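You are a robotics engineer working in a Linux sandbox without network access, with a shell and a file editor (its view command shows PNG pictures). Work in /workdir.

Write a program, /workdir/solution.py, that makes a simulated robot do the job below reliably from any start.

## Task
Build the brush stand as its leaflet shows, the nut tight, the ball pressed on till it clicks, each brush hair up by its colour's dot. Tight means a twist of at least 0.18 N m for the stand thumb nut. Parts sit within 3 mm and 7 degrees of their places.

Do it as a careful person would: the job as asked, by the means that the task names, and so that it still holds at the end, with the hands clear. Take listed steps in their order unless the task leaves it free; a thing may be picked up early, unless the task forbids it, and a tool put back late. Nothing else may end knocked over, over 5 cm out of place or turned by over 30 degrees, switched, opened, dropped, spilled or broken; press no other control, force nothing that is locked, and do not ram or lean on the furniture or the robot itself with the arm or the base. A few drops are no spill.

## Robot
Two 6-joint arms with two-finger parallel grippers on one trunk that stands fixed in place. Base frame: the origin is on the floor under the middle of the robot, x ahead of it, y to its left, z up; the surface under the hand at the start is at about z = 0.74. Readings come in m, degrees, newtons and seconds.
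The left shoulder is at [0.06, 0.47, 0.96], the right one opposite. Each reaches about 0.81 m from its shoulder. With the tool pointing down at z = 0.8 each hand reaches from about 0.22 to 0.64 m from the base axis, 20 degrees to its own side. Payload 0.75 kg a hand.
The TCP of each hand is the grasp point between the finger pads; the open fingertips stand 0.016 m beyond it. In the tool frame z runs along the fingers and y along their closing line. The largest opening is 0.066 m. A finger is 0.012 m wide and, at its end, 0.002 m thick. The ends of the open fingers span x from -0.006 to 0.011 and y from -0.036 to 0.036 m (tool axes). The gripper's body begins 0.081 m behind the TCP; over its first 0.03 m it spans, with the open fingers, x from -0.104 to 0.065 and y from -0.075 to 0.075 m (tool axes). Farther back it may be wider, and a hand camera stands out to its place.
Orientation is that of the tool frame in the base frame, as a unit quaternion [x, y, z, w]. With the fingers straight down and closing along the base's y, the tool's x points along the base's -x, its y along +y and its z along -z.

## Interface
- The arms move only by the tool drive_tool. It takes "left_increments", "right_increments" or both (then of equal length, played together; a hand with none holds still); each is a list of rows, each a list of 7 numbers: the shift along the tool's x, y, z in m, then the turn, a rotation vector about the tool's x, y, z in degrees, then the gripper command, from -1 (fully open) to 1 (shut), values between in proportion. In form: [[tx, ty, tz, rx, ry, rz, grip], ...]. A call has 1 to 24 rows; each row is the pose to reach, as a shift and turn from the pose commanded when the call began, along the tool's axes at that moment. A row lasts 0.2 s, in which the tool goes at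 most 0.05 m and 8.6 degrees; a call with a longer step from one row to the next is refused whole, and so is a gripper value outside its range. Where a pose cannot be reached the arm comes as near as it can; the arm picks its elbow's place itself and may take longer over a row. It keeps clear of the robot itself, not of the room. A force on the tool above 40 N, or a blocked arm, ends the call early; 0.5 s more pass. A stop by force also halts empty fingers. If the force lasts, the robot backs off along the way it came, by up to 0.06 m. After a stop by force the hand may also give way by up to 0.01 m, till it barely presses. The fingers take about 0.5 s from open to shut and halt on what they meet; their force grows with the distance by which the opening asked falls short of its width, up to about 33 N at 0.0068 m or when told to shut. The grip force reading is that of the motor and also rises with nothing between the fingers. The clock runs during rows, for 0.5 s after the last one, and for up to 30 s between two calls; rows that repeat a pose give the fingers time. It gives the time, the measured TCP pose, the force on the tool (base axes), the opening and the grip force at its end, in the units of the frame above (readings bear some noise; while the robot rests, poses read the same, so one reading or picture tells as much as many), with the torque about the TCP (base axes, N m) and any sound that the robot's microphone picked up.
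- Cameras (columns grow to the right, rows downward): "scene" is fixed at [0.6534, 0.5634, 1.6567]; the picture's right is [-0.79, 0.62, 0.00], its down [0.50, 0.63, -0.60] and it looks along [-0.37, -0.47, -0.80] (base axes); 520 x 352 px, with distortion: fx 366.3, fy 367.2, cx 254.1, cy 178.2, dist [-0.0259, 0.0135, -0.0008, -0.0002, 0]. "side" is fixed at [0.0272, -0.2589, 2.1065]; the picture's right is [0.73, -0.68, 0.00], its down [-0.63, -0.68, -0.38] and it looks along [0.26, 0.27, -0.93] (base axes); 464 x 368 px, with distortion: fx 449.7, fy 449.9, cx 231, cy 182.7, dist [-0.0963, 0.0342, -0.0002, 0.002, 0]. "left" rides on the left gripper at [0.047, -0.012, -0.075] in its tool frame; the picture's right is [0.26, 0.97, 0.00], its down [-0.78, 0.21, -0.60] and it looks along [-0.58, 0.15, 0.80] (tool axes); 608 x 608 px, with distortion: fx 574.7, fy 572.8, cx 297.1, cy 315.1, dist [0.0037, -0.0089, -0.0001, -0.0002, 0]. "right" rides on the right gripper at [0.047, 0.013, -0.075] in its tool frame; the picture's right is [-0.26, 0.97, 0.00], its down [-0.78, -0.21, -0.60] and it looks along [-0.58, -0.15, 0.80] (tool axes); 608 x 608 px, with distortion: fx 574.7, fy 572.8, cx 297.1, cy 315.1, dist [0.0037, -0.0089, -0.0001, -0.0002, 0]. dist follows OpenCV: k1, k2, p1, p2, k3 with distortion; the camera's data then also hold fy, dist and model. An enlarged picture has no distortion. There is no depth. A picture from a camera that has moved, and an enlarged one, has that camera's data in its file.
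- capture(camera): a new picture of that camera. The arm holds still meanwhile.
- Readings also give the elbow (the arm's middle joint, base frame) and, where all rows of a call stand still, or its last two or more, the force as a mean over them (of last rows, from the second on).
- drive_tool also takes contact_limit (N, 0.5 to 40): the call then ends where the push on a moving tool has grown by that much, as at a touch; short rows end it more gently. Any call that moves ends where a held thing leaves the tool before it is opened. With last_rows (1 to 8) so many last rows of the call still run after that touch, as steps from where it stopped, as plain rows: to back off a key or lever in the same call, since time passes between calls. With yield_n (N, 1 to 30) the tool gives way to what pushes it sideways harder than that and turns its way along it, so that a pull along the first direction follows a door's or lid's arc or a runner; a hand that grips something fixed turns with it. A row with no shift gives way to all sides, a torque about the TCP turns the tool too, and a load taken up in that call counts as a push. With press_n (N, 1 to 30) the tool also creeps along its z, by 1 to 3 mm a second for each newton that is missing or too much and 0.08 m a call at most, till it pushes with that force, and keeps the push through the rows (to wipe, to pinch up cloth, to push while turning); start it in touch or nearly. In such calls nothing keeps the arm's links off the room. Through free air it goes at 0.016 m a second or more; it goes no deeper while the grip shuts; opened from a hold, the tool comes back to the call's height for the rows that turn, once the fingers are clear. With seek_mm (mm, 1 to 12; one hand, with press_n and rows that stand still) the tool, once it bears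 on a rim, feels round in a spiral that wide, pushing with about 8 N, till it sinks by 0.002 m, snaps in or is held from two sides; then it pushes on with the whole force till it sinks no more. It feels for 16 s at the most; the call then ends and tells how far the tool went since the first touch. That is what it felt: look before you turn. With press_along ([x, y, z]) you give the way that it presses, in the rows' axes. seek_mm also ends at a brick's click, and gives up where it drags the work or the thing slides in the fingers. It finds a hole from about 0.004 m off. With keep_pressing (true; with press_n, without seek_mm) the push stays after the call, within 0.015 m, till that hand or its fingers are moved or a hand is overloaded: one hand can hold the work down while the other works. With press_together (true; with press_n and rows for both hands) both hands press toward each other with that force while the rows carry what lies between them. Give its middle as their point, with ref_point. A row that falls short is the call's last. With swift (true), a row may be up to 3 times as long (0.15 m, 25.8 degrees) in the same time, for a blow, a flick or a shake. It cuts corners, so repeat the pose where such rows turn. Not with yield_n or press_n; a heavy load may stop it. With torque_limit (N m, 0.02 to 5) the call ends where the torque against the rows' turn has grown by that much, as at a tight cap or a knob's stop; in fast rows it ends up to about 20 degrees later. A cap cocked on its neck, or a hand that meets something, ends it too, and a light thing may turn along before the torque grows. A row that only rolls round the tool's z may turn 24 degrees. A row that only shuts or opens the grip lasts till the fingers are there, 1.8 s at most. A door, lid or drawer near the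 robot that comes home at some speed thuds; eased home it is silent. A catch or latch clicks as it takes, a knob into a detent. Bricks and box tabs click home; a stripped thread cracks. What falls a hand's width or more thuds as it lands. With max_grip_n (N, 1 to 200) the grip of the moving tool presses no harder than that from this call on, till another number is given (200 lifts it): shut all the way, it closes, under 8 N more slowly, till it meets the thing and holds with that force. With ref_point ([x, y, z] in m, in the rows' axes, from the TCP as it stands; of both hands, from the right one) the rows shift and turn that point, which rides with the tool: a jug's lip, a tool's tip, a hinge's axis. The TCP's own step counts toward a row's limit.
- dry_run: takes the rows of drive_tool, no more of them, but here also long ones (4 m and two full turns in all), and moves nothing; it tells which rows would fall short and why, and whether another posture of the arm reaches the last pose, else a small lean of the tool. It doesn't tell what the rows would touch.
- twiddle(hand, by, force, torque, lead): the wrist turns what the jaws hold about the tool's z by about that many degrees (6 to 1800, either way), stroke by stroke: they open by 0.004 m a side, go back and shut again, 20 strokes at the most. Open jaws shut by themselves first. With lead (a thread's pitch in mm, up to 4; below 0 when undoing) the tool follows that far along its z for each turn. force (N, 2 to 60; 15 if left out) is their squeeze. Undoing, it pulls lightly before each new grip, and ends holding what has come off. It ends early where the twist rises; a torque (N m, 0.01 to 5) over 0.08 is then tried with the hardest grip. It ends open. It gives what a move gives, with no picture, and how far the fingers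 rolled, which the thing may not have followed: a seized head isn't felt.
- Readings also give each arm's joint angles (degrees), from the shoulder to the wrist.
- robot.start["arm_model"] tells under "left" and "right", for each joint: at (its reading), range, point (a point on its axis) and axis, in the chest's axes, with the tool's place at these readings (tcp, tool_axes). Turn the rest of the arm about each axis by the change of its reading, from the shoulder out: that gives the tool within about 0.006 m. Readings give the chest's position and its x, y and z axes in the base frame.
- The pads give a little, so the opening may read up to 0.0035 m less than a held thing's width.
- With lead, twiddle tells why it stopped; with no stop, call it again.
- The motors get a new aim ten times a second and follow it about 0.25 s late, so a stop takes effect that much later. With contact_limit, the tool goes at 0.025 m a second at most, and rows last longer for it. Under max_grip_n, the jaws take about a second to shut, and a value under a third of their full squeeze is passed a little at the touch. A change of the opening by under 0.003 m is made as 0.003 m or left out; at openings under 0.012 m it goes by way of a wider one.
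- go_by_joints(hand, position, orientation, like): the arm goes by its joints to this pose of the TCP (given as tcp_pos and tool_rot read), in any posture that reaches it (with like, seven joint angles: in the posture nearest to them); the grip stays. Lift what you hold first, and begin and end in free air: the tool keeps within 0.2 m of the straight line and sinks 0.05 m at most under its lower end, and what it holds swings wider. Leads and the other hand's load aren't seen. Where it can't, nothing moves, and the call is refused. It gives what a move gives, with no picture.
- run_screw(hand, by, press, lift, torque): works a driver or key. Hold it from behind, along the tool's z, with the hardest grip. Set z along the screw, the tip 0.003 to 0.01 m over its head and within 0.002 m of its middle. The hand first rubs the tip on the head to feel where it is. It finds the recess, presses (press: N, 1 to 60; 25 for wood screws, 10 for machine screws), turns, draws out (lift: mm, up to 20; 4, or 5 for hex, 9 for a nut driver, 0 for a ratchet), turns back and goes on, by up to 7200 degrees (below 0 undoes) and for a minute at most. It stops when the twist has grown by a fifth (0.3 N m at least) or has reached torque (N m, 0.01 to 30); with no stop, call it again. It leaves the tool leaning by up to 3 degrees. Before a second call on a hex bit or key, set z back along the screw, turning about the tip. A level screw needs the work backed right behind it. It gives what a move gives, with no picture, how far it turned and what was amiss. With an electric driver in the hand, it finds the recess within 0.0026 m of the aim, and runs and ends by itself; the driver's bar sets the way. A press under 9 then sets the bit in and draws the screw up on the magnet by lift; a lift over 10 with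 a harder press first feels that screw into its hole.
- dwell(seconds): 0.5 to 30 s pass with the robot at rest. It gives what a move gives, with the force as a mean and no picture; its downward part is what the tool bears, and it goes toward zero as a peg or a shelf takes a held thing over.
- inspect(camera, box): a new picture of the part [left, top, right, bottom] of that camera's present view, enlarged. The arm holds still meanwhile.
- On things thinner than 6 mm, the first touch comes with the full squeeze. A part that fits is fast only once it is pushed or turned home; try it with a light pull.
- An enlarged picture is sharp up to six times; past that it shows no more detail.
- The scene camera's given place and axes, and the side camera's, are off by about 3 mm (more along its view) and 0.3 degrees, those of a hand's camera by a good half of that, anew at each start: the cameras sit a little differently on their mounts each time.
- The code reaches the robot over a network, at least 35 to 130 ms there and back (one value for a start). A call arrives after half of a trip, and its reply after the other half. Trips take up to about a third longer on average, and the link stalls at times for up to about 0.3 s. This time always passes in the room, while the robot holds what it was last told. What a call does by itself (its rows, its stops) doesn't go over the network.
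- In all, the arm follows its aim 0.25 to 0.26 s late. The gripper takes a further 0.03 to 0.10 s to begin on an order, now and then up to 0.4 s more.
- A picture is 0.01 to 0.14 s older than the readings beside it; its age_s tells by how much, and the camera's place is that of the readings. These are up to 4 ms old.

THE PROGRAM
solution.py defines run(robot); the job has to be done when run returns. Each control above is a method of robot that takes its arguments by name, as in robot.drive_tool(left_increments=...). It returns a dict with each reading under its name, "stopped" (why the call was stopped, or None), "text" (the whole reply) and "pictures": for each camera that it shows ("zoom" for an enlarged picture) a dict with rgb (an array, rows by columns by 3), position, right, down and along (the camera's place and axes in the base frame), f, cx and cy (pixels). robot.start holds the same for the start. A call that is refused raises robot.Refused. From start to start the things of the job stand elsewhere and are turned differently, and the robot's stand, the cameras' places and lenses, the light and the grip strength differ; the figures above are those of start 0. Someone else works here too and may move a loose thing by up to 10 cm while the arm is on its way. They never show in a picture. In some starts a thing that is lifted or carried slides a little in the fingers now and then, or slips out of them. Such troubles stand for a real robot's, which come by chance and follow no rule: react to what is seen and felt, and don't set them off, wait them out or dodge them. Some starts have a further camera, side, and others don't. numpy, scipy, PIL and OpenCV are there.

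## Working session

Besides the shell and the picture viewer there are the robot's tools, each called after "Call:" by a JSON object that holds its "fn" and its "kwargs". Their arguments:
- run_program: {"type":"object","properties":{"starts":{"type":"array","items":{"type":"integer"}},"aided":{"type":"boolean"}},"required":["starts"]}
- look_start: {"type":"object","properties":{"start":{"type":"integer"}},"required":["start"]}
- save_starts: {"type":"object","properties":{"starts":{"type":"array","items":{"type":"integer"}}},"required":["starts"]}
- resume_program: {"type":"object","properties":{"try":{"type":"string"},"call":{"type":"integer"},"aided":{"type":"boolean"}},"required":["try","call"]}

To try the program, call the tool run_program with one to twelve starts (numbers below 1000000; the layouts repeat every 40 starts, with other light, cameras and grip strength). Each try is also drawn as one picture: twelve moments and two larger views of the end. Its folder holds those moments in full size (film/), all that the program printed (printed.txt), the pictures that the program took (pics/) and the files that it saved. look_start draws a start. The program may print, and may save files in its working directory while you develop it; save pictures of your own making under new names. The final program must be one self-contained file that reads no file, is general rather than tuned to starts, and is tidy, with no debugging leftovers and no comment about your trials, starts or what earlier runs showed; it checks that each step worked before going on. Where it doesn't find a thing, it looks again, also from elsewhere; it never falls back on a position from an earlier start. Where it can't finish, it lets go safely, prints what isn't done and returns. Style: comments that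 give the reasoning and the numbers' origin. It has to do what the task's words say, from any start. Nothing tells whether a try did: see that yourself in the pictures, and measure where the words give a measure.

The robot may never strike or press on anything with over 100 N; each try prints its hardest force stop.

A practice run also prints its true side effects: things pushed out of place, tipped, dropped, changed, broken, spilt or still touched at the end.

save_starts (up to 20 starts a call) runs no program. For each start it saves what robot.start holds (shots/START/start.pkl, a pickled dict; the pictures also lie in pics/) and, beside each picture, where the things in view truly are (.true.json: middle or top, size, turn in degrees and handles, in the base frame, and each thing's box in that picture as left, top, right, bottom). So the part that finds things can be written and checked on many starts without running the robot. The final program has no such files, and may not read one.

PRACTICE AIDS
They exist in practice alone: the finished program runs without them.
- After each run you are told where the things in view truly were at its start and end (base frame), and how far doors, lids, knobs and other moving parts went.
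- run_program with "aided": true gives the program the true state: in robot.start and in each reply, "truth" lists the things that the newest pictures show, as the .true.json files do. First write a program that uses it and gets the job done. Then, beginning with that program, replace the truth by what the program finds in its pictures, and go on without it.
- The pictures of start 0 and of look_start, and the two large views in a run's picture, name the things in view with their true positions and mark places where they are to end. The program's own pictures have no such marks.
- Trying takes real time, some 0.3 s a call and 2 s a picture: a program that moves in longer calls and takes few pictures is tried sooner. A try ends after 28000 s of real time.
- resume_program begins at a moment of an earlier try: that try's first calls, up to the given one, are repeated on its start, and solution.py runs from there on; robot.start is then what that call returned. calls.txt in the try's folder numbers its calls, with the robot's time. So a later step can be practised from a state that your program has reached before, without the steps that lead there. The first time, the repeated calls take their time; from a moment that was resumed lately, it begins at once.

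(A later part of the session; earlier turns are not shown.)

```bash
cd /workdir && cat src/g_finding.py
```

```text
# ---------------------------------------------------------------------------
# Finding things
# ---------------------------------------------------------------------------

CELL = 2.5 * MM


def find_dots(view):
    """The coloured dots that show on white ground: (place on the foot, pixel)."""
    least = view.rgb.min(2)
    ground = cv2.morphologyEx(least, cv2.MORPH_CLOSE, np.ones((51, 51)))
    spots = ((least < 0.68 * ground) & (view.free > 0)).astype(np.uint8)
    dots = []
    for outline in cv2.findContours(spots, cv2.RETR_LIST, cv2.CHAIN_APPROX_NONE)[0]:
        if len(outline) < 16:
            continue
        centre, sides, _ = cv2.fitEllipse(outline)
        size = max(sides) / view.scale(view.at_height(centre, MAT + 14 * MM))
        if not 9 * MM < size < 18 * MM or cv2.contourArea(outline) < 0.92 * math.pi * sides[0] * sides[1] / 4:
            continue
        white = np.median(view.colours(centre + 1.4 * (outline[:, 0] - centre)), axis=0)
        hue, saturation, _ = hsv(255 * view.colours(np.array(centre)) / np.maximum(white, 1))
        if hsv(white)[1] < 0.42:
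            index = 1 if saturation < 0.25 else min(range(2, 8), key=lambda k: abs(wrap(hue - PAINTS[COLOURS[k]][0], 360)))
            dots.append((station(index, 65 * MM, 14 * MM), centre))
    return dots


def find_foot(shape, view):
    """A fit of the foot in one view, begun from its dots; or None."""
    dots = find_dots(view)
    if len(dots) < 4:
        return None
    places, pixels = (np.array(column) for column in zip(*dots))
    seen = view.at_height(pixels, MAT + 14 * MM)
    guesses = []
    for a, b in itertools.combinations(range(len(dots)), 2):
        rotation = about_z(heading(seen[a] - seen[b]) - heading(places[a] - places[b]))
        frame = pose(rotation, (seen[a] + seen[b] - rotation @ (places[a] + places[b])) / 2)
        guesses.append((frame, np.linalg.norm(apply(frame, places) - seen, axis=1) < 14 * MM))
    frame, good = max(guesses, key=lambda guess: guess[1].sum())
    if good.sum() < 4:
        return None
    doubt = np.array([0.03] * 3 + [3 * DEG] * 3)

    def misfit(step):
        return np.r_[(view.pixels(apply(nudged(frame, step * doubt), places[good])) - pixels[good]).ravel(), step]

    fit = Fit(shape, nudged(frame, least_squares(misfit, np.zeros(6)).x * doubt), [view], doubt, pivot=0 * Z, reach=4)
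    return fit if fit.support > 0.55 else None


class Sighting:
    """The foot as one picture shows it, for calibrating that picture's arm."""

    def __init__(self, view, fit):
        self.view, self.frame = view, fit.frame
        self.from_camera = inverse(view.frame) @ fit.frame
        lever = np.eye(6)
        lever[:3, 3:] = np.cross(np.eye(3), fit.frame[:3, 3] - view.eye).T
        # Readings are steady to 0.1 mm and about a milliradian.
        noise = lever @ np.diag([0.12 * MM] * 3 + [0.0007] * 3) ** 2 @ lever.T
        self.weight = np.linalg.inv(np.linalg.cholesky(fit.covariance + noise))

    def misfit(self, foot):
        arm = self.view.arm
        seen = arm.corrected(self.view.reported, self.view.joints) @ arm.true_mount @ self.from_camera
        return self.weight @ difference(seen, foot)


def calibrate(arms, sightings):
    """Set the arms' errors so that all sightings agree on one level foot: (its pose, each one's misfit)."""
    def foot(values):
        return pose(about_z(values[2]), (values[0], values[1], MAT))

    def misfit(values):
        for arm, errors in zip(arms, values[3:].reshape(len(arms), -1)):
            arm.set_errors(errors * ERROR_SIZES)
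        return np.concatenate([values[3:]] + [sighting.misfit(foot(values)) for sighting in sightings])

    last = sightings[-1].frame
    guess = np.concatenate([last[:2, 3], [heading(last[:, 0])]] + [arm.errors / ERROR_SIZES for arm in arms])
    values = least_squares(misfit, guess, method="lm", xtol=1e-4).x
    return foot(values), np.linalg.norm(misfit(values)[len(values) - 3:].reshape(-1, 6), axis=1)


def votes(views, paint, points):
    """In what share of the views that show them these points have that paint."""
    shown, painted = np.zeros((2, *points.shape[:-1]), np.float32)
    for view in views:
        pixels = view.pixels(points)
        shown += (here := view.shows(pixels))
        painted[here] += view.painted(paint, pixels[here])
    return painted / (shown + 0.3)


def find_patch(views, paint, cells, pattern, yaws):
    """The level pose in which a pattern (weights for points about its origin) best matches the paint."""
    shares, patch = votes(views, paint, cells), grid((0.7, 1.0), CELL)
    found = []
    for yaw in yaws:
        scores = cv2.filter2D(shares, -1, np.float32(pattern(patch @ about_z(yaw))), borderType=cv2.BORDER_CONSTANT)
        found.append((scores.max(), pose(about_z(yaw), cells.reshape(-1, 3)[scores.argmax()])))
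    return max(found, key=first)[1]


def find_board(views, guess):
    """The middle of the board's top: a grey rectangle with wood all round it."""
    def pattern(points):
        beyond = (abs(points[..., :2]) - np.divide(BOARD_SIDES, 2)).max(-1)
        return np.clip(-beyond / CELL, -1, 1) * (abs(beyond) < 0.02)

    return find_patch(views, "grey", guess[:3, 3] + grid((0.6, 1.1), CELL), pattern,
                      heading(guess[:, 0]) + np.arange(-20, 20, 0.5) * DEG)


def find_leaflet(views, board):
    """The leaflet's face, from its lower edge: the line behind the board where the table turns white."""
    def pattern(points):
        beyond = np.maximum(-points[..., 0], abs(points[..., 1]) - LEAFLET_SIDES[1] / 2)
        return np.clip(-beyond / CELL, -1, 1) * (abs(beyond) < 0.02) * (points[..., 0] < 0.03)

    cells = apply(board, (0.31, 0, TABLE - MAT)) + grid((0.3, 1.1), CELL)
    edge = find_patch(views, "white", cells, pattern, np.arange(-40, 40) * DEG)
    return Thing("leaflet", Block((*LEAFLET_SIDES, 0.02)),
                 edge @ pose(about_y(LEAFLET_LEAN - math.pi / 2)) @ pose(position=(LEAFLET_SIDES[0] / 2, 0, -0.01)))


def ground(points, things):
    """These points, dropped onto whatever level thing is under them."""
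    heights = [thing.frame[2, 3] + thing.shape.top(apply(inverse(thing.frame), points))
               for thing in things if thing.axis[2] > 0.99]
    return points + (np.max(heights, axis=0, initial=TABLE) - points[..., 2])[..., None] * Z


def taken_up(points, things):
    """Which points lie in or within 2 mm of one of the things."""
    near = np.zeros(points.shape[:-1], bool)
    for thing in things:
        near |= thing.shape.distance(apply(inverse(thing.frame), points)) < 2 * MM
    return near


def clash(a, b):
    """Whether two things can't both be where they are: one lies mostly in the other, or reaches 5 mm into it.

    A brush may do the latter, for the shapes lack the holes that it stands in.
    """
    for one, other in ((a, b), (b, a)):
        if isinstance(one.shape, Turned):
            distances = other.shape.distance(apply(inverse(other.frame) @ one.frame, one.shape.skin))
            if (one.paint == other.paint and np.median(distances) < 3 * MM
                    or distances.min() < -5 * MM and not (a.slender or b.slender)):
                return True
    return False


def clearest(views, points, others):
    """The views in the order of how fully and from how near they show these points."""
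    return sorted(views, key=lambda view: norm(view.eye - points[0]) - view.sees(points, others).mean())


def centred(shape, rotation, middle):
    return pose(rotation, middle - rotation @ shape.middle)


def resting(shape, rotation, spot):
    """The pose of a shape so turned that lies with its middle over this spot."""
    frame = centred(shape, rotation, spot)
    return shifted(frame, (spot[2] - apply(frame, shape.skin)[:, 2].min()) * Z)


def rest_turns(part, step):
    """The ways in which a part may be turned when at rest."""
    for lean in part.rests:
        span = 90 if part.keyed else 1 if lean % math.pi == 0 else 180 if part.reversible and lean > 1 else 360
        for azimuth in range(0, span, step):
            yield about_z(azimuth * DEG) @ about_y(lean)


def likeness(part, frame, views, others):
    """How well a pose explains the views that show it, by paint and by edges: from 0 to about 1."""
    scores = []
    for view in clearest(views, apply(frame, part.coat[::len(part.coat) // 20]), others)[:8]:
        hull = cv2.convexHull(np.float32(view.pixels(apply(frame, part.coat))), returnPoints=False)[:, 0]
        rim = around(part.coat[hull], 60)[0]
        core = rim * Z if part.slender else part.shape.middle
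        seen = view.sees(apply(frame, core + 0.7 * (rim - core)), others)
        if seen.mean() > (0.25 if part.slender else 0.6):
            inner, outer, outside = (view.painted(part.paint, view.pixels(apply(frame, core + share * (rim - core))))
                                     [seen].mean() for share in (0.5, 0.8, 1.8 if part.slender else 1.3))
            edges = 2 * match(part.shape, frame, view, 2 * MM, others)[0]
            scores.append(edges * (0.3 + 0.35 * (inner + outer)) * (1 - 0.5 * outside))
    # Nothing hangs in the air; from afar, heights are good to about 5 mm.
    skin = apply(frame, part.shape.skin)
    aloft = max((skin - ground(skin, others))[:, 2].min() - 5 * MM, 0)
    return sum(scores) / (len(scores) + 0.4) / (1 + aloft / (5 * MM))


def find_compact(part, views, cells, others):
    """Guesses of a part's pose on these cells of the ground: where its paint shows, its outline is tried."""
    def tries(spot, view, step):
        return sorted((match(shape, resting(shape, rotation, spot), view, 0.8 * shape.size, others, Z)
                       for rotation in rest_turns(part, 360 if shape.smooth else step)), key=first, reverse=True)

    shape, spots = part.shape, []
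    shares = votes(views, part.paint, cells + shape.middle)
    shares[taken_up(cells, [thing for thing in others if thing.paint == part.paint])] *= 0.3
    # A patch counts for less where its paint goes on all round it.
    size = 2 * round(0.7 * shape.radius / CELL) + 1
    density = cv2.blur(shares, (size, size)) - 0.7 * cv2.blur(shares, (3 * size, 3 * size))
    while (best := density.max()) > 0.22 and len(spots) < (120 if part.keyed else 12):
        row, column = divmod(int(density.argmax()), density.shape[1])
        cv2.circle(density, (column, row), round(shape.size / CELL), 0, -1)
        spot = cells[row, column]
        clear = clearest(views, circle(spot + shape.middle, 1.5 * shape.radius, 8)[0], others)
        spots.append((tries(spot, clear[0], 45)[0][0] * (1 + best), spot, clear))
    for _, spot, clear in sorted(spots, key=first, reverse=True)[:5]:
        for _, guess in tries(spot, clear[0], 15)[:2]:
            yield Fit(shape, guess, [view for view in clear if view.arm is clear[0].arm][:3],
                      [6 * MM] * 3 + [8 * DEG] * 3, others).frame


def streak_ends(paint, views):
    """Pairs of points between which a rod of this paint may run.

    A streak in a view spans a plane, and two such planes cut in a line.
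    """
    streaks = []
    for view in views:
        for outline in cv2.findContours(view.painted(paint) * view.free, cv2.RETR_LIST, cv2.CHAIN_APPROX_SIMPLE)[0]:
            centre, (width, length), angle = cv2.minAreaRect(outline)
            if width > length:
                width, length, angle = length, width, angle + 90
            if length > max(25, 2.5 * width) and width > 4:
                ends = view.rays(centre + np.outer((-0.5, 0.5), length * level((angle + 90) * DEG)[:2]))
                streaks.append([view.eye, unit(np.cross(*ends)), *ends])
    streaks = np.reshape(streaks, (-1, 4, 3))
    eyes, normals, rays = streaks[:, 0], streaks[:, 1], streaks[:, 2:]
    a, b = np.nonzero(abs(normals @ normals.T) < 0.97)
    ranges = ((eyes[b] - eyes[a]) * normals[b]).sum(1)[:, None] / ((rays[a] * normals[b, None]).sum(2) + 1e-9)
    ends = (eyes[a, None] + ranges[..., None] * rays[a])[((0.05 < ranges) & (ranges < 0.8)).all(1)]
    return np.vstack([ends, ends[:, ::-1]])


def find_slender(part, views, holes, others):
    """Guesses of a brush's pose: standing in one of the holes, or with its ferrule at the end of a streak."""
    length = part.coat[:, 2].max()
    ends = np.vstack([holes[:, None] + (0 * Z, length * Z), streak_ends(part.paint, views)])
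    axes = unit(ends[:, 1] - ends[:, 0])
    tips = ends[:, 1] - length * axes
    points = tips[:, None] + np.linspace(0.25, 0.97, 10)[:, None] * length * axes[:, None]
    scores = np.zeros(len(tips))
    for view in views:
        aside = 9 * MM * unit(np.cross(axes[:, None], points - view.eye))
        on, left, right = (view.painted(part.paint, view.pixels(points + sense * aside)) for sense in (0, -1, 1))
        scores += (view.shows(view.pixels(points)) * np.where(on, ~(left | right), -0.2)).sum(1)
    scores[(points[..., 2].min(1) < TABLE - 5 * MM) | (taken_up(points, others).mean(1) > 0.5)] = 0
    for among in (len(holes), None, None, None):
        if scores[best := scores[:among].argmax()] > 0:
            scores[np.linalg.norm(points - points[best], axis=2).max(1) < 8 * MM] = 0
            tip, axis = tips[best], axes[best]
            misses = np.linalg.norm(np.cross(holes - tip, axis), axis=1)
            if abs(axis[2]) > 0.99 and misses.min() < 10 * MM:
                axis = axis * np.sign(axis[2])
                tip = tip + axis * ((holes[misses.argmin()] - tip) @ axis)
            yield Fit(part.shape, pose(swing(Z, axis), tip), clearest(views, points[best], others)[:8],
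                      [2 * MM] * 3 + [2 * DEG] * 3, others, reach=4).frame


def find_parts(parts, views, cells, holes, others):
    """Give those of the parts that the views show their poses: the surest first, and no two in one place.

    Each also gets all its fair guesses, best first, to be looked at closely.
    """
    cells, candidates = ground(cells, others), []
    for part in parts:
        frames = find_slender(part, views, holes, others) if part.slender else find_compact(part, views, cells, others)
        candidates += [(likeness(part, frame, views, others), part, frame) for frame in frames]
        part.guesses = []
    for score, part, frame in sorted(candidates, key=first, reverse=True):
        found = Thing(part.name, part.shape, frame, paint=part.paint)
        known = [thing for thing in (*others, *parts) if thing.frame is not None and thing is not part]
        if score > 0.2 and not any(clash(found, thing) for thing in known):
            part.guesses.append(frame)
            if score > 0.4 and part.frame is None:
                part.frame = frame


def aligned(part, frame, view, reach, others):
    """A guess slid to match one view: along the ground or, if that is seen edge on, across the line of sight."""
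    steep = unit(apply(frame, part.shape.middle) - view.eye)[2] < -0.3 and not part.slender
    shift = (match(part.shape, frame, view, reach, others, Z if steep else None)[1] - frame)[:3, 3]
    # A brush's sides tell nothing about a shift along it.
    return shifted(frame, shift - part.slender * (shift @ frame[:3, 2]) * frame[:3, 2])


def matched(shape, guess, views, reach, others):
    """How well a guess can be slid to match each view by itself, in all, and the shift that each takes."""
    scores, frames = zip(*(match(shape, guess, view, reach, others) for view in views))
    return sum(scores), [(frame - guess)[:3, 3] for frame in frames]


def find_hole(shape, middle, views, others):
    """The ball's turn as told by its hole, a dark spot in a lighter ring; None if no view shows that."""
    turns = np.array([about_z(azimuth) @ about_y(lean) for lean in np.arange(0, 181, 4) * DEG
                      for azimuth in np.linspace(0, 2 * math.pi, 1 + int(90 * math.sin(lean)), endpoint=False)])
    face = np.array([circle(1.2 * MM * Z, 1.8 * MM, 12)[0], circle(0 * Z, 5.6 * MM, 12)[0]]) - shape.middle
    contrast = np.zeros(len(turns))
    for view, slip in zip(views, matched(shape, pose(position=middle - shape.middle), views, 14 * MM, others)[1]):
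        points = middle + slip + np.einsum("nij,rkj->rnki", turns, face)
        spot, ring = view.colours(view.pixels(points)).sum(-1)
        facing = (turns[..., 2] * unit(points[0, :, 0] - view.eye)).sum(1) * view.sees(points[0, :, 0], others)
        # The hole is under half as bright as the face round it, while shading alone takes off up to a fifth.
        contrast += np.clip(3 * facing - 0.3, 0, 1) * (0.8 - spot.mean(1) / (np.percentile(ring, 20, axis=1) + 1))
    return turns[contrast.argmax()] if contrast.max() > 0.2 else None


def examine(part, guess, views, others):
    """A part's pose from enlarged views of where it is guessed to be. Every way of resting is tried."""
    def fitted(frame, slips, lean):
        return Fit(shape, frame, views, [10 * MM] * 3 + [lean, lean, 5 * DEG], others, reach=7, slips=slips)

    def leaning(frame, reach=14 * MM):
        return fitted(frame, matched(shape, frame, views, reach, others)[1], 10 * DEG)

    def merit(fit):
        return fit.hits - 0.4 * fit.count - fit.slip ** 2

    shape = part.shape
    if part.slender:
        return fitted(guess, [(aligned(part, guess, view, 12 * MM, others) - guess)[:3, 3] for view in views], 5 * DEG).frame
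    middle = apply(guess, shape.middle)
    if shape.smooth and (rotation := find_hole(shape, middle, views, others)) is not None:
        best = leaning(centred(shape, rotation, middle))
    else:
        frames = [centred(shape, rotation, middle) for rotation in rest_turns(part, 15)]
        tries = sorted(((*matched(shape, frame, views, 14 * MM, others), frame) for frame in frames), key=first, reverse=True)
        best = max((fitted(frame, slips, 1e-4) for _, slips, frame in tries[:16]), key=merit)
        # It may also lean on something. A ring of eight holes leaves such a disc's turn unsure by 45 degrees.
        odd = max(leaning(best.frame), leaning(guess), key=merit)
        odd = max(odd, leaning(odd.frame @ pose(about_z(45 * DEG)), 3 * MM), key=merit)
        best = odd if merit(odd) > merit(best) + 0.15 * best.count else best
    seated = resting(shape, best.frame[:3, :3], ground(apply(best.frame, shape.middle), others))
    return seated if abs(seated - best.frame)[2, 3] < 2.5 * MM else best.frame
```

```bash
cd /workdir && cat src/i_bench.py
```

```text
# ---------------------------------------------------------------------------
# The bench: what is where, and the looking that keeps this true
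# ---------------------------------------------------------------------------

class Bench:
    def __init__(self, robot):
        self.robot = robot
        self.foot = Thing("foot", foot_shape(), close=True, paint="white")
        self.foot_doubtful = False
        self.stack, self.brushes = stack_parts(), brush_parts()
        self.parts = self.stack + self.brushes
        _, _, self.sockets, _, self.guide, _, self.nut, self.ball = self.stack
        # Until the bench has been seen, all the room up to a standing brush's hair counts as taken.
        self.fixtures = [Thing("unknown", Block((1.0, 1.6, 0.2)), pose(position=(0.65, 0, TABLE + 0.105)))]
        self.board = None
        self.arms = left, right = [Arm(robot, side, self.obstacles) for side in ("left", "right")]
        left.other, right.other = right, left
        self.chance = np.random.default_rng(0)

    def others(self, *but):
        return [thing for thing in (self.foot, *self.fixtures, *self.parts) if thing.frame is not None and thing not in but]

    def obstacles(self):
        """All that stands in the arms' way. While a brush is missing, it may be in any empty hole of the racks."""
        things = self.others(*(arm.load for arm in self.arms))
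        missing = [brush for brush in self.brushes if brush.frame is None]
        if missing and self.board is not None:
            things += [Thing("unseen brush", missing[0].shape, pose(position=hole)) for hole in rack_holes(self.board)
                       if not any(thing.slender and norm((thing.frame[:3, 3] - hole)[:2]) < 0.02 for thing in self.others())]
        return things

    def stand(self):
        return [self.foot] + [part for part in self.stack if part.fitted]

    def place_of(self, part):
        """Where a part belongs. A brush follows the holes, for the discs have some play on the post."""
        seat = self.foot.frame @ part.seat
        if not (part.slender and self.guide.fitted):
            return seat
        low, high = (min((apply(disc.frame, station(k, HOLE_RING, 3 * MM)) for k in range(8)),
                         key=lambda hole: norm(hole - seat[:3, 3])) for disc in (self.sockets, self.guide))
        return pose(None, (*(low + high)[:2] / 2, seat[2, 3]))

    def centre(self, part):
        """The post centres a part better than a picture can tell. Its turn stays as measured, and a nut's or ball's height."""
        place = self.place_of(part)[:3, 3]
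        if part in (self.nut, self.ball):
            place[2] = part.frame[2, 3]
        part.frame, part.close = pose(about_z(heading(part.frame[:, 0])), place), True

    def nearer_arm(self, point):
        """The arm nearer to a point, with its fingers out of the picture and the other arm out of its way."""
        arm = min(self.arms, key=lambda arm: norm(arm.shoulder - point))
        arm.other.park()
        arm.open()
        return arm

    # -- the survey

    def overlook(self, arm, target):
        """A picture of a place from high above, as steep as the arm can reach."""
        arm.open()
        for tilt in range(-15, 50, 10):
            joints = arm.reach(arm.looking(target, 0.42, heading(target - arm.shoulder), tilt * DEG))
            if joints is not None and gap(arm.balls(joints), arm.surroundings()) > 10 * MM:
                arm.travel(joints)
                break
        return arm.look()

    def sweep(self, arm, shift=0 * Z):
        """Overlapping pictures of an arm's half of the bench."""
        rows = (0.02, 0.18, 0.34) if arm.side == "left" else (-0.08, -0.22, -0.36)
        views = [self.overlook(arm, self.foot.frame[:3, 3] + shift * (1, arm.sign, 0) + (x, y, 0))
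                 for k, y in enumerate(rows) for x in (-0.21, -0.05, 0.11)[::(-1) ** k]]
        arm.park()
        return views

    def circle_foot(self, arm):
        """Pictures of the foot from postures as unlike each other as can be had."""
        target, things, options = apply(self.foot.frame, 40 * MM * Z), arm.surroundings(), []
        for distance, azimuth, tilt, roll in self.chance.uniform((0.22, -50, 0, -60), (0.42, 50, 50, 60), (600, 4)):
            azimuth = heading(target - arm.shoulder) + azimuth * DEG
            joints = arm.reach(arm.looking(target, distance, azimuth, tilt * DEG, roll * DEG, row=-0.1))
            if joints is not None and gap(arm.balls(joints), things) > 20 * MM:
                options.append((distance, joints))
        if not options:
            raise Trouble(f"the {arm.side} arm can't get a view of the foot")
        options = np.array([joints for _, joints in sorted(options, key=first)[:60]])
        weights, chosen, views = (3, 3, 2, 1, 1, 1), [arm.joints], []
        for _ in range(8):
            chosen.append(options[cdist(options * weights, np.multiply(chosen, weights)).min(1).argmax()])
        for joints in sorted(chosen[1:], key=lambda joints: joints[3]):
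            arm.travel(joints)
            views.append(arm.look())
        return views

    def survey(self):
        """Calibrate both arms on the foot, whose dots make a good target, and find everything else."""
        views, sightings = [], []

        def take_in(new):
            views.extend(new)
            sightings.extend(Sighting(view, fit) for view in new if (fit := find_foot(self.foot.shape, view)))
            if sightings:
                self.foot.frame, _ = calibrate(self.arms, sightings)

        for arm in self.arms:
            arm.set_errors(0 * arm.errors)
            arm.park()
        for y, x in itertools.product((0, 0.25, -0.2), (0.5, 0.3)):
            if not sightings:
                take_in([self.overlook(self.arms[0], np.array([x, y, MAT]) + self.chance.uniform(-0.03, 0.03, 3))])
        if not sightings:
            raise Trouble("the foot is not to be seen")
        for arm in self.arms:
            take_in(self.circle_foot(arm))
            take_in(self.sweep(arm))
        # A sound sighting misfits by 2 to 5 standard deviations. A few worse ones
        # are bad fits; more of them mean that the foot was moved meanwhile.
        for _ in range(5):
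            self.foot.frame, misfits = calibrate(self.arms, sightings)
            if misfits.max() < 8:
                break
            del sightings[misfits.argmax()]
        if misfits.max() > 20 or any(sum(sighting.view.arm is arm for sighting in sightings) < 5 for arm in self.arms):
            raise Trouble("the views of the foot don't agree")
        # The foot stands 3 cm beyond the board's middle, unless it has been moved.
        board = self.foot.frame @ pose(position=-0.03 * X)
        for view in views:
            view.arm.mount_doubt = 1.5 * MM
            view.relocate()
        self.find_fixtures(views, board)
        self.find(self.parts, views)

    def find_fixtures(self, views, board):
        for view in views:
            view.balance(board)
        self.board = find_board(views, board)
        self.fixtures = [*furniture(), *board_fixtures(self.board), find_leaflet(views, self.board)]

    # -- finding things again

    def find(self, parts, views, sides=(0.54, 1.2)):
        """Look for parts on and round the board: the large ones first, for they may hide the small."""
        for view in views:
            view.balance(self.board)
        cells = apply(self.board, 0.03 * X) + grid(sides, CELL)
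        holes = np.array([*rack_holes(self.board), *(self.place_of(brush)[:3, 3] for brush in self.brushes if self.guide.fitted)])
        for kind in ((True, False), (False, True), (False, False)):
            find_parts([part for part in parts if (part.keyed, part.slender) == kind], views, cells, holes, self.others())

    def take_stock(self):
        """Find all loose parts anew, each time from somewhat other places. Those not seen keep their last place."""
        self.arms[1].park()
        shift = self.chance.uniform((-0.07, -0.04, 0), (0.07, 0.12, 0))
        views = [view for arm in self.arms for view in self.sweep(arm, shift)]
        before = {part: part.frame for part in self.parts if not part.fitted}
        for part in before:
            part.frame, part.doubtful = None, part.doubtful or not part.slender
        self.find_fixtures(views, self.board)
        self.find(list(before), views, (0.62, 1.5))
        for part, frame in before.items():
            if part.frame is None:
                part.frame, part.doubtful = frame, True

    def views_round(self, points, radius, screens):
        """Three enlarged pictures of a place, from low down and from directions unlike each other."""
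        def wish(direction):
            return 2 * abs(direction[2] + 0.55) + 4 * max((direction @ unit(middle - view.eye) for view in views), default=0)

        middle, views = np.mean(points, axis=0), []
        arm = self.nearer_arm(middle)
        for _ in range(3):
            arm.travel(vantage(arm, points, screens, wish))
            views.append(arm.look_closely(middle, radius))
            views[-1].balance(self.board)
        return views

    def confirm(self, part):
        """Look closely where a part is believed to be. If it is there, take its exact pose; else forget its place."""
        others = self.others(part)
        for _ in range(2):
            believed = part.middle
            views = self.views_round(apply(part.frame, np.outer((0.5, 1.5), part.shape.middle)), part.shape.size + 18 * MM, others)
            part.frame = examine(part, part.frame, views, others)
            if likeness(part, part.frame, views, others) < 0.4:
                part.frame = None
                return False
            # Farther off than this, it may have been cut by a picture's edge.
            if norm(part.middle - believed) < 10 * MM:
                break
        return True

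    def guesses(self, part):
        """Where to look for a part: where it was last, at its place, round about, and then anywhere on the bench."""
        last = self.place_of(part) if part.frame is None else part.frame
        if part.frame is not None:
            yield last
            if norm((last - self.place_of(part))[:2, 3]) < 10 * MM:
                yield shifted(self.place_of(part), part.drop * Z)
        yield from part.guesses
        spot = np.array([*last[:2, 3], MAT])
        arm = self.nearer_arm(spot)
        self.find([part], [self.overlook(arm, target) for target in circle(spot, 0.11, 5)[0]])
        yield from part.guesses[:4]
        self.take_stock()
        yield from part.guesses

    def locate(self, part):
        tried = []
        for guess in self.guesses(part):
            middle, part.frame = apply(guess, part.shape.middle), None
            if all(norm(middle - other) > 10 * MM for other in tried):
                tried.append(middle)
                part.frame = guess
                if self.confirm(part):
                    part.guesses = []
                    return
        raise Trouble(f"the {part.name} is not to be seen")

    def move_stand(self, frame):
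        """Take the foot to be in this pose, level on the board, and all that is on it to have gone along."""
        move = pose(about_z(heading(frame[:, 0])), (*frame[:2, 3], MAT)) @ inverse(self.foot.frame)
        for thing in (self.foot, *(part for part in self.parts if part.fitted)):
            thing.frame = move @ thing.frame

    def fit_disc(self, disc, views, doubt):
        """A fit of a disc on the post; its square hole lets it turn by 4 degrees either way."""
        return max((Fit(disc.shape, disc.frame @ pose(about_z(angle * DEG)), views, [doubt, doubt, 0.3 * MM, 1e-4, 1e-4, 4 * DEG],
                        self.others(disc), reach=10) for angle in (0, -4, 4, -8, 8)), key=lambda fit: fit.hits)

    def locate_stand(self):
        """Find the foot again, with all that is on it, and see how the discs with the holes are turned."""
        arm = self.nearer_arm(self.foot.middle)
        for target in circle(self.foot.middle, 0.06, 5)[0]:
            if fit := find_foot(Group(self.stand()), self.overlook(arm, target)):
                self.move_stand(fit.frame)
                break
        loose = self.others(self.foot, *(part for part in self.parts if part.fitted))
        views = self.views_round([apply(self.foot.frame, 55 * MM * Z)], 0.1, loose)
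        fit = Fit(self.foot.shape, self.foot.frame, views, [3 * MM] * 3 + [1e-4, 1e-4, 3 * DEG], self.others(self.foot),
                  pivot=0 * Z, reach=14)
        if fit.support < 0.45:
            raise Trouble("the stand is not to be seen")
        self.move_stand(fit.frame)
        self.foot_doubtful = False
        for disc in (self.sockets, self.guide):
            if disc.fitted:
                disc.frame = self.fit_disc(disc, views, 0.5 * MM).frame
                self.centre(disc)

    # -- measuring from close by

    def measure(self, part, views, reach, doubt=(3 * MM, 3 * MM, 1.5 * MM)):
        """Refine the pose of a part at rest that is within reach of where it is believed to be."""
        others, lean = self.others(part), (2 if part.slender or part.keyed else 0.3) * DEG
        slips = [(aligned(part, part.frame, view, reach, others) - part.frame)[:3, 3] for view in views]
        fit = max((Fit(part.shape, part.frame, views, [*doubt, lean, lean, 5 * DEG], others, reach=10, slips=slips)
                   for slips in (0, slips)), key=lambda fit: fit.hits)
        # Where nothing is, grain and chance edges give a support of up to a third.
        if fit.support < 0.42:
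            raise Trouble(f"the {part.name} is not where it should be")
        part.frame = fit.frame

    def stand_shift(self, view):
        """How far from its known place a view shows the stand, which is the error left in that view's pose."""
        stand = self.stand()
        fit = Fit(Group(stand), self.foot.frame, [view], [0.5 * MM] * 3 + [1e-4] * 3, self.others(*stand), reach=10)
        shift = (fit.frame - self.foot.frame)[:3, 3]
        if fit.count > 100 and (fit.support < 0.35 or norm(shift[:2]) > 3 * MM):
            self.foot_doubtful = True
            raise Trouble("the stand has moved")
        return shift * (fit.hits > 60)

    def watch(self, arm, views):
        """Measure how the load sits in the hand; it may have slid or swivelled between the pads."""
        part, tool, others = arm.load, arm.tool, self.others(arm.load)
        pinch = apply(inverse(arm.in_hand), (FINGER_MIDDLE, 0, FINGER_TIP - PINCH))

        def fit_from(guess):
            return Fit(part.shape, guess, views, [1 * MM, 0.5 * MM, 1 * MM, 0.7 * DEG, 3 * DEG, 2 * DEG], others,
                       axes=tool[:3, :3], pivot=pinch, reach=10)

        fit = fit_from(tool @ arm.in_hand)
        if fit.support < 0.75:
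            # Each step swings the part's far end by about 3 mm. One outline of the ball can't tell its swing.
            at_pinch, step = tool @ arm.in_hand @ pose(position=pinch), 3 * MM / part.shape.size * tool[:3, 1]
            guesses = [nudged(at_pinch, np.r_[0 * Z, k * step]) @ pose(position=-pinch)
                       for k in ([0] if part.shape.smooth else range(-6, 7))]
            slid = max((fit_from(aligned(part, guess, views[-1], 8 * MM, others)) for guess in guesses), key=lambda fit: fit.hits)
            fit = slid if slid.hits > 1.15 * fit.hits else fit
        if fit.support < 0.42 or not arm.holds(part):
            raise Trouble(f"the {part.name} has slipped")
        part.frame, arm.in_hand = fit.frame, inverse(tool) @ fit.frame
```

```bash
cd /workdir && head -c 29000 src/j_job.py
```

```text
# ---------------------------------------------------------------------------
# The job
# ---------------------------------------------------------------------------

class Job(Bench):
    def __init__(self, robot):
        super().__init__(robot)
        self.tight = self.clicked = False
        # A picture in which next to nothing is found can leave a fit without a solution.
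        self.mishaps = (Trouble, robot.Refused, ValueError, cv2.error)
        self.taken_from = None

    # -- planning a move

    def free_poses(self, part, rotation):
        """A few poses of a part, so turned, with 3 cm of room round it on the board; those handiest for both arms first."""
        spots, frame = apply(self.board, grid(BOARD_SIDES, 15 * MM).reshape(-1, 3)), resting(part.shape, rotation, 0 * Z)
        points = spots[:, None] + apply(frame, part.shape.skin[::5])
        room = (np.divide(BOARD_SIDES, 2) - abs(apply(inverse(self.board), points)[..., :2])).min(2) + 15 * MM
        for thing in self.others(part):
            if not isinstance(thing.shape, Slab):
                room = np.minimum(room, thing.shape.distance(apply(inverse(thing.frame), points)))
        chosen = []
        for spot in sorted(spots[room.min(1) > 30 * MM],
                           key=lambda spot: sum((norm(spot - arm.shoulder) - 0.45) ** 2 for arm in self.arms)):
            if len(chosen) < 6 and all(norm(spot - other) > 0.08 for other in chosen):
                chosen.append(spot)
        return [shifted(frame, spot) for spot in chosen]

    def halts(self, part, lean):
        """Poses with this lean in which a part can be put down for a while."""
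        if part.slender and not lean:
            return [shifted(self.place_of(brush), part.drop * Z) for brush in self.brushes if self.guide.fitted and brush is not part]
        # Left leaning sideways or towards the robot, it is easy to take again from its top end.
        return [frame for azimuth in ((90, 180, 270) if lean else (0,))
                for frame in self.free_poses(part, about_z(azimuth * DEG) @ about_y(lean))]

    def move_home(self, part, frames):
        """The two stances of a move from one of these poses to the part's place; None if no grip suits both."""
        seat = shifted(self.place_of(part), part.drop * Z)
        for shallow in (False, True):
            grips = [Grip(slant, part.floor, shallow) for slant in part.slants]
            if move := best_move(stances(self.arms, part, frames, grips), stances(self.arms, part, [seat], grips)):
                return move
        return None

    def move_to_halt(self, part, frames, leans, suits, rolls=(0,)):
        """The same for a move to a halt that suits. For that any slant will do, and other places along the part."""
        offsets = (0, -33, 32, -63) if part.slender else (0,) if part is self.ball else (0, -3, 3)
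        unsuited = []
        for offset, shallow in [(0, False)] + [(offset, True) for offset in offsets]:
            grips = [Grip(slant, part.floor + offset * MM, shallow, roll) for slant in range(-170, 180, 10) for roll in rolls]
            starts = [start for start in stances(self.arms, part, frames, grips) if start.crowding < math.inf]
            for lean in leans if starts else ():
                ends = stances(self.arms, part, self.halts(part, lean), sorted({start.grip for start in starts}))
                while move := best_move(starts, [end for end in ends if end.frame.tobytes() not in unsuited]):
                    if suits(move[1].frame):
                        return move
                    unsuited.append(move[1].frame.tobytes())
        return None

    def plan(self, part):
        """A part's next move, on a way to its place with as few halts as can be; None if there is none."""
        def by_one_halt(frames):
            return self.move_to_halt(part, frames, part.rests if part.slender else [0], lambda frame: self.move_home(part, [frame]))

        if not self.move_home(part, [shifted(self.place_of(part), part.drop * Z)]):
            return None
        frames = part.either_way()
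        if part not in (self.nut, self.ball):
            return self.move_home(part, frames) or by_one_halt(frames)
        # The lean of a nut or ball is known well enough only when it stands on its flat.
        return (part.axis[2] > 0.94 and self.move_home(part, frames) or by_one_halt(frames)
                or self.move_to_halt(part, frames, part.rests[1:], lambda frame: by_one_halt([frame]))
                or self.any_move(part, lambda frame: True))

    def any_move(self, part, suits):
        """A move to a halt that suits, however the part then lies."""
        return (self.move_to_halt(part, part.either_way(), part.rests, suits)
                or part is self.ball and self.move_to_halt(part, [part.frame], part.rests, suits, (-75, -50, -25, 25, 50, 75)) or None)

    @contextlib.contextmanager
    def supposing(self, frames):
        """For planning: as if these parts were in these poses."""
        real = {part: part.frame for part in frames}
        try:
            for part in frames:
                part.frame = frames[part]
            yield
        finally:
            for part in real:
                part.frame = real[part]

    def blockers(self, part):
        """A move that a part would have without some of the others, and those others."""
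        def without(others):
            with self.supposing({other: shifted(other.frame, -Z) for other in others}):
                return self.plan(part)

        blockers = [other for other in self.others(part) if other in self.parts and (other.slender or not other.fitted)]
        move = without(blockers)
        for other in sorted(blockers, key=lambda other: -norm(other.middle - part.middle)) if move else ():
            rest = [thing for thing in blockers if thing is not other]
            if better := (without(rest) if any(stance.needs(other, other.frame) for stance in move) else move):
                move, blockers = better, rest
        if not (move and blockers):
            raise Trouble(f"no grip reaches the {part.name}")
        return move, blockers

    def stance_at(self, part, slants, swing_by=0.0, shallow=False):
        """The best stance at a fitted part from which the hand can also turn so far either way about the post."""
        def free(stance, angle):
            path = stance.arm.arc(stance.joints, self.foot.middle, angle)
            return (len(path) >= abs(angle) / (6 * DEG) and strain([stance.joints, *path]) < 3
                    and all(gap(stance.arm.balls(joints, stance.opening), strangers) > 10 * MM for joints in path))

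        strangers = [thing for thing in self.others(part) if not thing.close]
        for stance in sorted(stances(self.arms, part, [part.frame], [Grip(slant, part.floor, shallow) for slant in slants]),
                             key=lambda stance: stance.strain + 0.03 * abs(stance.grip.slant - slants[0])):
            if stance.crowding < math.inf and free(stance, swing_by) and free(stance, -swing_by):
                return stance
        raise Trouble(f"no grip reaches the {part.name}")

    # -- picking and placing

    def approach(self, stance):
        """Put the open fingers round a part, looking twice on the way in."""
        arm, part = stance.arm, stance.part
        part.frame, part.doubtful = stance.frame, True
        arm.other.park()
        arm.open(stance.opening + 10 * MM)
        arm.travel(stance.behind)
        views = [arm.look()]
        self.measure(part, views, 8 * MM)
        moved = difference(part.frame @ stance.hold, stance.frame @ stance.hold)
        if norm(moved[:3]) > 6 * MM or norm(moved[3:]) > 10 * DEG:
            raise Trouble(f"the {part.name} has been moved")
        arm.open(stance.opening)
        arm.slide(behind(part.frame @ stance.hold, 14 * MM), 7 * MM)
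        views.append(arm.look())
        self.measure(part, views, 2 * MM)
        arm.move_to(part.frame @ stance.hold)

    def pick(self, start):
        arm, part = start.arm, start.part
        self.approach(start)
        if start.grip.shallow:
            arm.follow([arm.aim], push=2.5)
        arm.shut()
        if not arm.holds(part):
            raise Trouble(f"the fingers missed the {part.name}")
        # The pads have drawn it, and in a square grip its whole axis, into the plane between them.
        held = inverse(arm.tool) @ part.frame
        pinch = apply(start.hold, (FINGER_MIDDLE, 0, FINGER_TIP - PINCH)) * Z
        axis = held[:3, 2] * (1, start.grip.roll != 0, 1)
        held = pose(swing(held[:3, 2], axis) @ held[:3, :3], apply(held, pinch) * (1, 0, 1))
        arm.load, arm.in_hand, self.taken_from = part, held @ pose(position=-pinch), start.frame
        arm.move_by(start.lift * Z, 7 * MM)

    def post_watcher(self, end, tip):
        """Have the other arm look on from the side, for a hand's own camera can't see a brush's tip."""
        arm, side = end.arm, (end.frame @ end.hold)[:3, 1]
        room = [arm.bulk(joints) for joints in (end.above, end.joints, end.behind)]
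        arm.other.open()
        arm.other.travel(vantage(arm.other, [tip + rise * Z for rise in (5 * MM, 30 * MM, 60 * MM)], self.obstacles() + room[:1],
                                 lambda direction: 3 * (1 - abs(direction @ side)) + 2 * abs(direction[2] + 0.45), room))

    def views_of(self, arm, part, point):
        """A picture by the working hand and, of a brush, one by the arm that looks on."""
        return [arm.look()] + ([arm.other.look_closely(point + 30 * MM * Z, 80 * MM)] if part.slender else [])

    def hover(self, end, goal):
        """Bring the load to a pose by eye; the pose as it was met is returned."""
        arm, part = end.arm, end.part
        at_stand = norm((goal - self.foot.frame)[:2, 3]) < 0.05
        # The rod's chamfer takes in a bore from 1.4 mm off, and the holes a brush's tip from 3 mm.
        tolerance = 1.5 * MM if part.slender else 0.9 * MM if at_stand else 4 * MM
        for _ in range(4):
            part.frame = arm.tool @ arm.in_hand
            views = self.views_of(arm, part, goal[:3, 3])
            self.watch(arm, views)
            # To make up for more than this, the hand would leave the room that was planned for it.
            if between(arm.in_hand[:3, 2], end.hold[2, :3]) > 14 * DEG:
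                raise Trouble(f"the {part.name} has swivelled in the fingers")
            seen = shifted(goal, self.stand_shift(views[-1])) if at_stand else goal
            miss = difference(seen, part.frame)
            if norm(miss[:2]) < 1.2 * tolerance and abs(miss[2]) < 3 * MM and norm(miss[3:]) < 2.5 * DEG:
                break
            arm.home_in(seen, tolerance)
        return seen

    def lower(self, arm, height):
        """Lower the load to a height. False if it sticks on the way.

        The arm gives by about 1 mm a newton, so its lag behind the aim tells of a touch far better than the force does.
        """
        free, wiggles = difference(arm.tool, arm.aimed)[2], 0
        for _ in range(50):
            left = (arm.tool @ arm.in_hand)[2, 3] - height
            lag = difference(arm.tool, arm.aimed)[2] - free
            if left < 1.2 * MM and lag > 1.5 * MM or left < -1 * MM:
                return True
            wiggles = wiggles + 1 if lag > 3 * MM else 0
            if wiggles > 6:
                break
            if wiggles:
                arm.wiggle(min(wiggles, 3) * 0.8 * MM)
            else:
                arm.move_by(-min(8 * MM, left + 3 * MM - lag) * Z, 4 * MM, rest=0)
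        return False

    def place(self, end, azimuth):
        """Carry the load, held from this azimuth, to its end stance, lower it there, let go and look at it."""
        arm, part = end.arm, end.part
        # The part may be turned about its axis to suit the grip at this end.
        goal = end.frame @ pose(about_z((end.azimuth - azimuth) * DEG))
        lift = headroom(part, goal, self.obstacles()) * Z
        arm.travel(end.above)
        if part.slender:
            self.post_watcher(end, goal[:3, 3] + lift)
        for _ in range(3):
            above = self.hover(end, shifted(goal, lift))
            if self.lower(arm, above[2, 3] - lift[2]):
                break
            arm.move_by((above[2, 3] + 8 * MM - (arm.aimed @ arm.in_hand)[2, 3]) * Z)
        else:
            raise Trouble(f"the {part.name} sticks on its way down")
        self.let_go(arm, end.opening)
        self.measure(part, self.views_of(arm, part, goal[:3, 3] + lift + 30 * MM * Z), 4 * MM)

    def let_go(self, arm, opening):
        if part := arm.load:
            part.frame = arm.tool @ arm.in_hand
            if not arm.holds(part):
                part.frame = resting(part.shape, part.frame[:3, :3], ground(part.middle, self.obstacles()))
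        arm.load = None
        arm.open(opening)
        arm.slide(behind(arm.aimed, BACK_OFF), 8 * MM)

    def in_place(self, part):
        seat = self.place_of(part)
        miss = part.middle - apply(seat, part.shape.middle)
        lean = min(between(frame[:3, 2], Z) for frame in part.either_way())
        return norm(miss[:2]) < (6 if part.slender else 3) * MM and -3 * MM < miss[2] < part.drop + 2.5 * MM and lean < 7 * DEG

    def carry(self, start, end):
        self.pick(start)
        self.place(end, start.azimuth)

    def put_down(self, arm):
        """Put a load down as it now sits in the hand: back where it was, or else at any halt."""
        part = arm.load
        azimuth, grip = grip_of(arm.in_hand)
        choices = [self.halts(part, lean) for lean in (*part.rests, between((arm.tool @ arm.in_hand)[:3, 2], Z))]
        # A nut or ball is better off on its flat than as it lay.
        choices.insert(part in (self.nut, self.ball), [self.taken_from])
        for frames in choices:
            for end in sorted(stances([arm], part, frames, [grip]), key=lambda end: end.strain):
                if end.crowding < math.inf:
                    return self.place(end, azimuth)

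    def set_aside(self, part, wanted):
        """Put a part where it is out of the way of the wanted move."""
        def suits(frame):
            return not any(stance.needs(part, frame) for stance in wanted)

        if part.doubtful:
            self.locate(part)
        if not suits(part.frame):
            if not (move := self.any_move(part, suits)):
                raise Trouble(f"the {part.name} is in the way")
            part.fitted = False
            self.carry(*move)

    def bring_forward(self, part):
        """Move a part out from behind the post, if the stand will bar the way to it by the time of its turn."""
        def handy(frame):
            with self.supposing({other: self.place_of(other) for other in self.stack[:self.stack.index(part)]} | {part: frame}):
                return self.plan(part)

        if part.frame is not None and not handy(part.frame):
            self.locate(part)
            if not handy(part.frame) and (move := self.any_move(part, handy)):
                self.carry(*move)

    def fit(self, part, make_way=True):
        """Bring a part to its place, by way of halts if need be. If it may not make way for itself, it may have to wait."""
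        if self.foot_doubtful:
            self.locate_stand()
        part.fitted = False
        for _ in range(6):
            if part.doubtful or part.frame is None:
                self.locate(part)
            if not self.in_place(part):
                if move := self.plan(part):
                    self.carry(*move)
                elif not make_way:
                    return
                else:
                    move, blockers = self.blockers(part)
                    if not any([self.persist(self.set_aside, other, move, tries=2) for other in blockers]):
                        break
            if self.in_place(part):
                part.fitted, part.doubtful = True, False
                if not part.slender:
                    self.centre(part)
                return
        raise Trouble(f"the {part.name} does not get to its place")

    # -- the nut and the ball

    def stroke(self, arm, angle, pieces=1):
        """Grip, turn about the post, open and turn back. The greatest twist read on the way is returned."""
        back, twists = [arm.aim], []
        arm.shut()
        for _ in range(pieces):
            back += (path := arm.arc(arm.aim, self.foot.middle, angle / pieces))
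            arm.follow(path, rest=0)
            twists.append(arm.twist)
        arm.open(self.nut.width + 10 * MM)
        arm.follow(back[-2::-1])
        return max(twists)

    def follow_nut(self, arm, grip, doubt=(1e-5, 1e-5, 2 * MM)):
        """See where the strokes have dragged the stand and how high the nut is on it, and go to this grip on the nut."""
        view = arm.look()
        fit = self.fit_disc(self.guide, [view], 3 * MM)
        if fit.support < 0.35:
            raise Trouble("the stand has moved")
        self.move_stand(shifted(self.foot.frame, (fit.frame - self.guide.frame)[:3, 3]))
        self.guide.frame = fit.frame
        self.centre(self.guide)
        self.measure(self.nut, [view], 2 * MM, doubt)
        arm.slide(shifted(grip, self.nut.frame[:3, 3]))

    def run_down(self, arm):
        """Turn the nut in long strokes to within a millimetre of the washer; its 5.6 turns take 24 of them."""
        arm.follow(arm.arc(arm.aim, self.foot.middle, 42 * DEG))
        grip = shifted(arm.aimed, -self.nut.frame[:3, 3] - 0.5 * MM * Z)
        # The first picture fixes where the rod is as seen from here, so that the others give the nut's height.
        self.follow_nut(arm, grip, (2 * MM, 2 * MM, 1e-5))
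        for _ in range(36):
            height = (self.nut.frame - self.place_of(self.nut))[2, 3]
            if height < 1 * MM or self.stroke(arm, -84 * DEG) > TIGHT and height < 2 * MM:
                return
            self.follow_nut(arm, grip)
        raise Trouble("the nut does not run down its thread")

    def tighten(self):
        """Screw the nut down. The arms can't point straight down at the post, so the hand swings round it.

        The full grip slips on the nut at 0.2 to 0.3 N m, which makes it a torque wrench. The twist
        is read at rest, when it has already eased by a fifth, so a reading of TIGHT is on the safe side.
        """
        self.nut.doubtful = True
        self.fit(self.nut)
        stance = self.stance_at(self.nut, self.nut.slants, 42 * DEG)
        arm, firm = stance.arm, 0
        self.approach(stance)
        self.run_down(arm)
        # A long slip would walk the fingers off the nut, so the last strokes are short.
        # The swing to where they begin shows what the joints' friction alone reads as.
        arm.follow(arm.arc(arm.aim, self.foot.middle, -24 * DEG))
        friction, grip = max(arm.twist, 0), shifted(arm.aimed, -self.nut.frame[:3, 3])
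        for _ in range(36):
            self.follow_nut(arm, grip)
            firm += self.stroke(arm, -36 * DEG, 3) - friction >= TIGHT
            if firm == 5:
                break
        self.tight = firm > 1
        self.let_go(arm, stance.opening)
        self.nut.frame = self.place_of(self.nut)
        self.foot_doubtful = True
        if not self.tight:
            raise Trouble("the nut does not read as tight")

    def true_up(self):
        """Tightening drags the discs round as far as their play goes; turn the holes back over the dots."""
        for tries_left in (2, 1, 0):
            self.locate_stand()
            skew = wrap(heading(self.guide.frame[:, 0]) - heading(self.foot.frame[:, 0]), 45 * DEG)
            if abs(skew) < 1.5 * DEG or not tries_left:
                return
            # Only nearly level fingers fit between the disc and the nut's rim.
            stance = self.stance_at(self.guide, (75, 72), 12 * DEG, shallow=True)
            self.approach(stance)
            # The clamped discs creep after the fingers by about 1.3 degrees a stroke; the nut stays.
            for _ in range(round(abs(skew) / (1.3 * DEG))):
                self.stroke(stance.arm, -math.copysign(9 * DEG, skew))
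            self.let_go(stance.arm, stance.opening)
            self.centre(self.guide)

    def press_ball(self):
        """Press with the shut fingertips on the ball's top, for between the pads it slips at 10 N."""
        stance = self.stance_at(self.ball, self.ball.slants[1:])
        arm = stance.arm
        top = apply(self.place_of(self.ball), (self.ball.shape.height + self.ball.drop) * Z)
        touch = pose((stance.frame @ stance.hold)[:3, :3], top) @ pose(position=(-FINGER_MIDDLE - 5 * MM, 0, -FINGER_TIP))
        arm.other.park()
        arm.travel(stance.above)
        arm.slide(shifted(touch, 12 * MM * Z))
        arm.shut()
        arm.slide(shifted(touch, 6 * MM * Z))
        arm.move_to(touch)
        # Push fits take up to 25 N, the joints' friction some more, and the robot stops at 40 N.
        for push in range(7, 36, 4):
            if not any(arm.heard_snap for arm in self.arms):
                arm.follow([arm.aim], push=push)
        self.clicked = any(arm.heard_snap for arm in self.arms)
        arm.move_by(12 * MM * Z)
        self.let_go(arm, stance.opening)
        self.measure(self.ball, [arm.look()], 2 * MM)
        self.centre(self.ball)
        if not self.clicked:
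            raise Trouble("the ball does not click")

    def review(self):
        """Look the stand over; a brush that doesn't show where it was left has to be found and fitted again."""
        self.locate_stand()
        views = self.views_round([apply(self.foot.frame, ROD_TOP * Z)], 0.1, [])
        for brush in self.brushes:
            if brush.fitted and likeness(brush, brush.frame, views, self.others(brush)) < 0.3:
                brush.fitted, brush.doubtful = False, True

    # -- keeping going

    def recover(self):
        """Put back what a hand holds, and get the hands clear."""
        for arm in self.arms:
            arm.read(self.robot.dwell(seconds=1.0))
            if self.board is not None and gap(arm.balls(arm.joints, carried=arm.carried), self.stand()) < 25 * MM:
                self.foot_doubtful = True
            if arm.load and arm.holds(arm.load):
                with contextlib.suppress(*self.mishaps):
                    arm.move_by(headroom(arm.load, arm.tool @ arm.in_hand, self.obstacles()) * Z)
                    arm.other.park()
                    self.put_down(arm)
            if arm.load and arm.holds(arm.load):
                # With no way back, it is set down on whatever is below.
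                lowest = apply(arm.tool @ arm.in_hand, arm.load.shape.skin)[:, 2].min()
                with contextlib.suppress(*self.mishaps):
                    arm.move_by((TABLE - lowest) * Z, contact_limit=6)
            with contextlib.suppress(*self.mishaps):
                if arm.load or gap(arm.balls(arm.joints), self.obstacles()) < 15 * MM:
                    self.let_go(arm, arm.load.width + 8 * MM if arm.load else arm.opening + 8 * MM * (arm.grip == 1))

    def persist(self, step, *arguments, tries=6):
        """Do a step; after a trouble, look again and begin it anew. False if it never works."""
        for attempt in range(tries):
            try:
                if attempt == 2 and self.board is not None:
                    # Something else may have been moved into the way.
                    self.take_stock()
                step(*arguments)
                return True
            except self.mishaps as trouble:
                self.trouble = trouble
                self.recover()
        print(f"Gave up: {self.trouble}.")
        return False

    def build(self):
        if not self.persist(self.survey, tries=3):
            return
        for part in self.stack[3:]:
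            self.persist(self.bring_forward, part, tries=2)
        if not all(self.persist(self.fit, part) for part in self.stack[:-1]):
            return
        self.persist(self.tighten, tries=4)
        self.persist(self.true_up, tries=2)
        if self.persist(self.fit, self.ball):
            self.persist(self.press_ball, tries=2)
        self.persist(self.locate_stand, tries=2)
        # The racks are on the right, so the holes far from that arm are filled while the near ones are still empty.
        shoulder = self.arms[1].shoulder
        for make_way in (False, True, True, True):
            loose = [brush for brush in self.brushes if not brush.fitted]
            for brush in sorted(loose, key=lambda brush: -norm(self.place_of(brush)[:3, 3] - shoulder)):
                self.persist(self.fit, brush, make_way, tries=3)
            if loose:
                self.persist(self.review, tries=2)
        for arm in self.arms:
            self.persist(arm.park, tries=2)

    def undone(self):
        return ([f"the {part.name} is not in its place" for part in self.parts if not part.fitted]
                + ["the nut is not tight"] * (not self.tight) + ["the ball has not clicked"] * (not self.clicked))
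```

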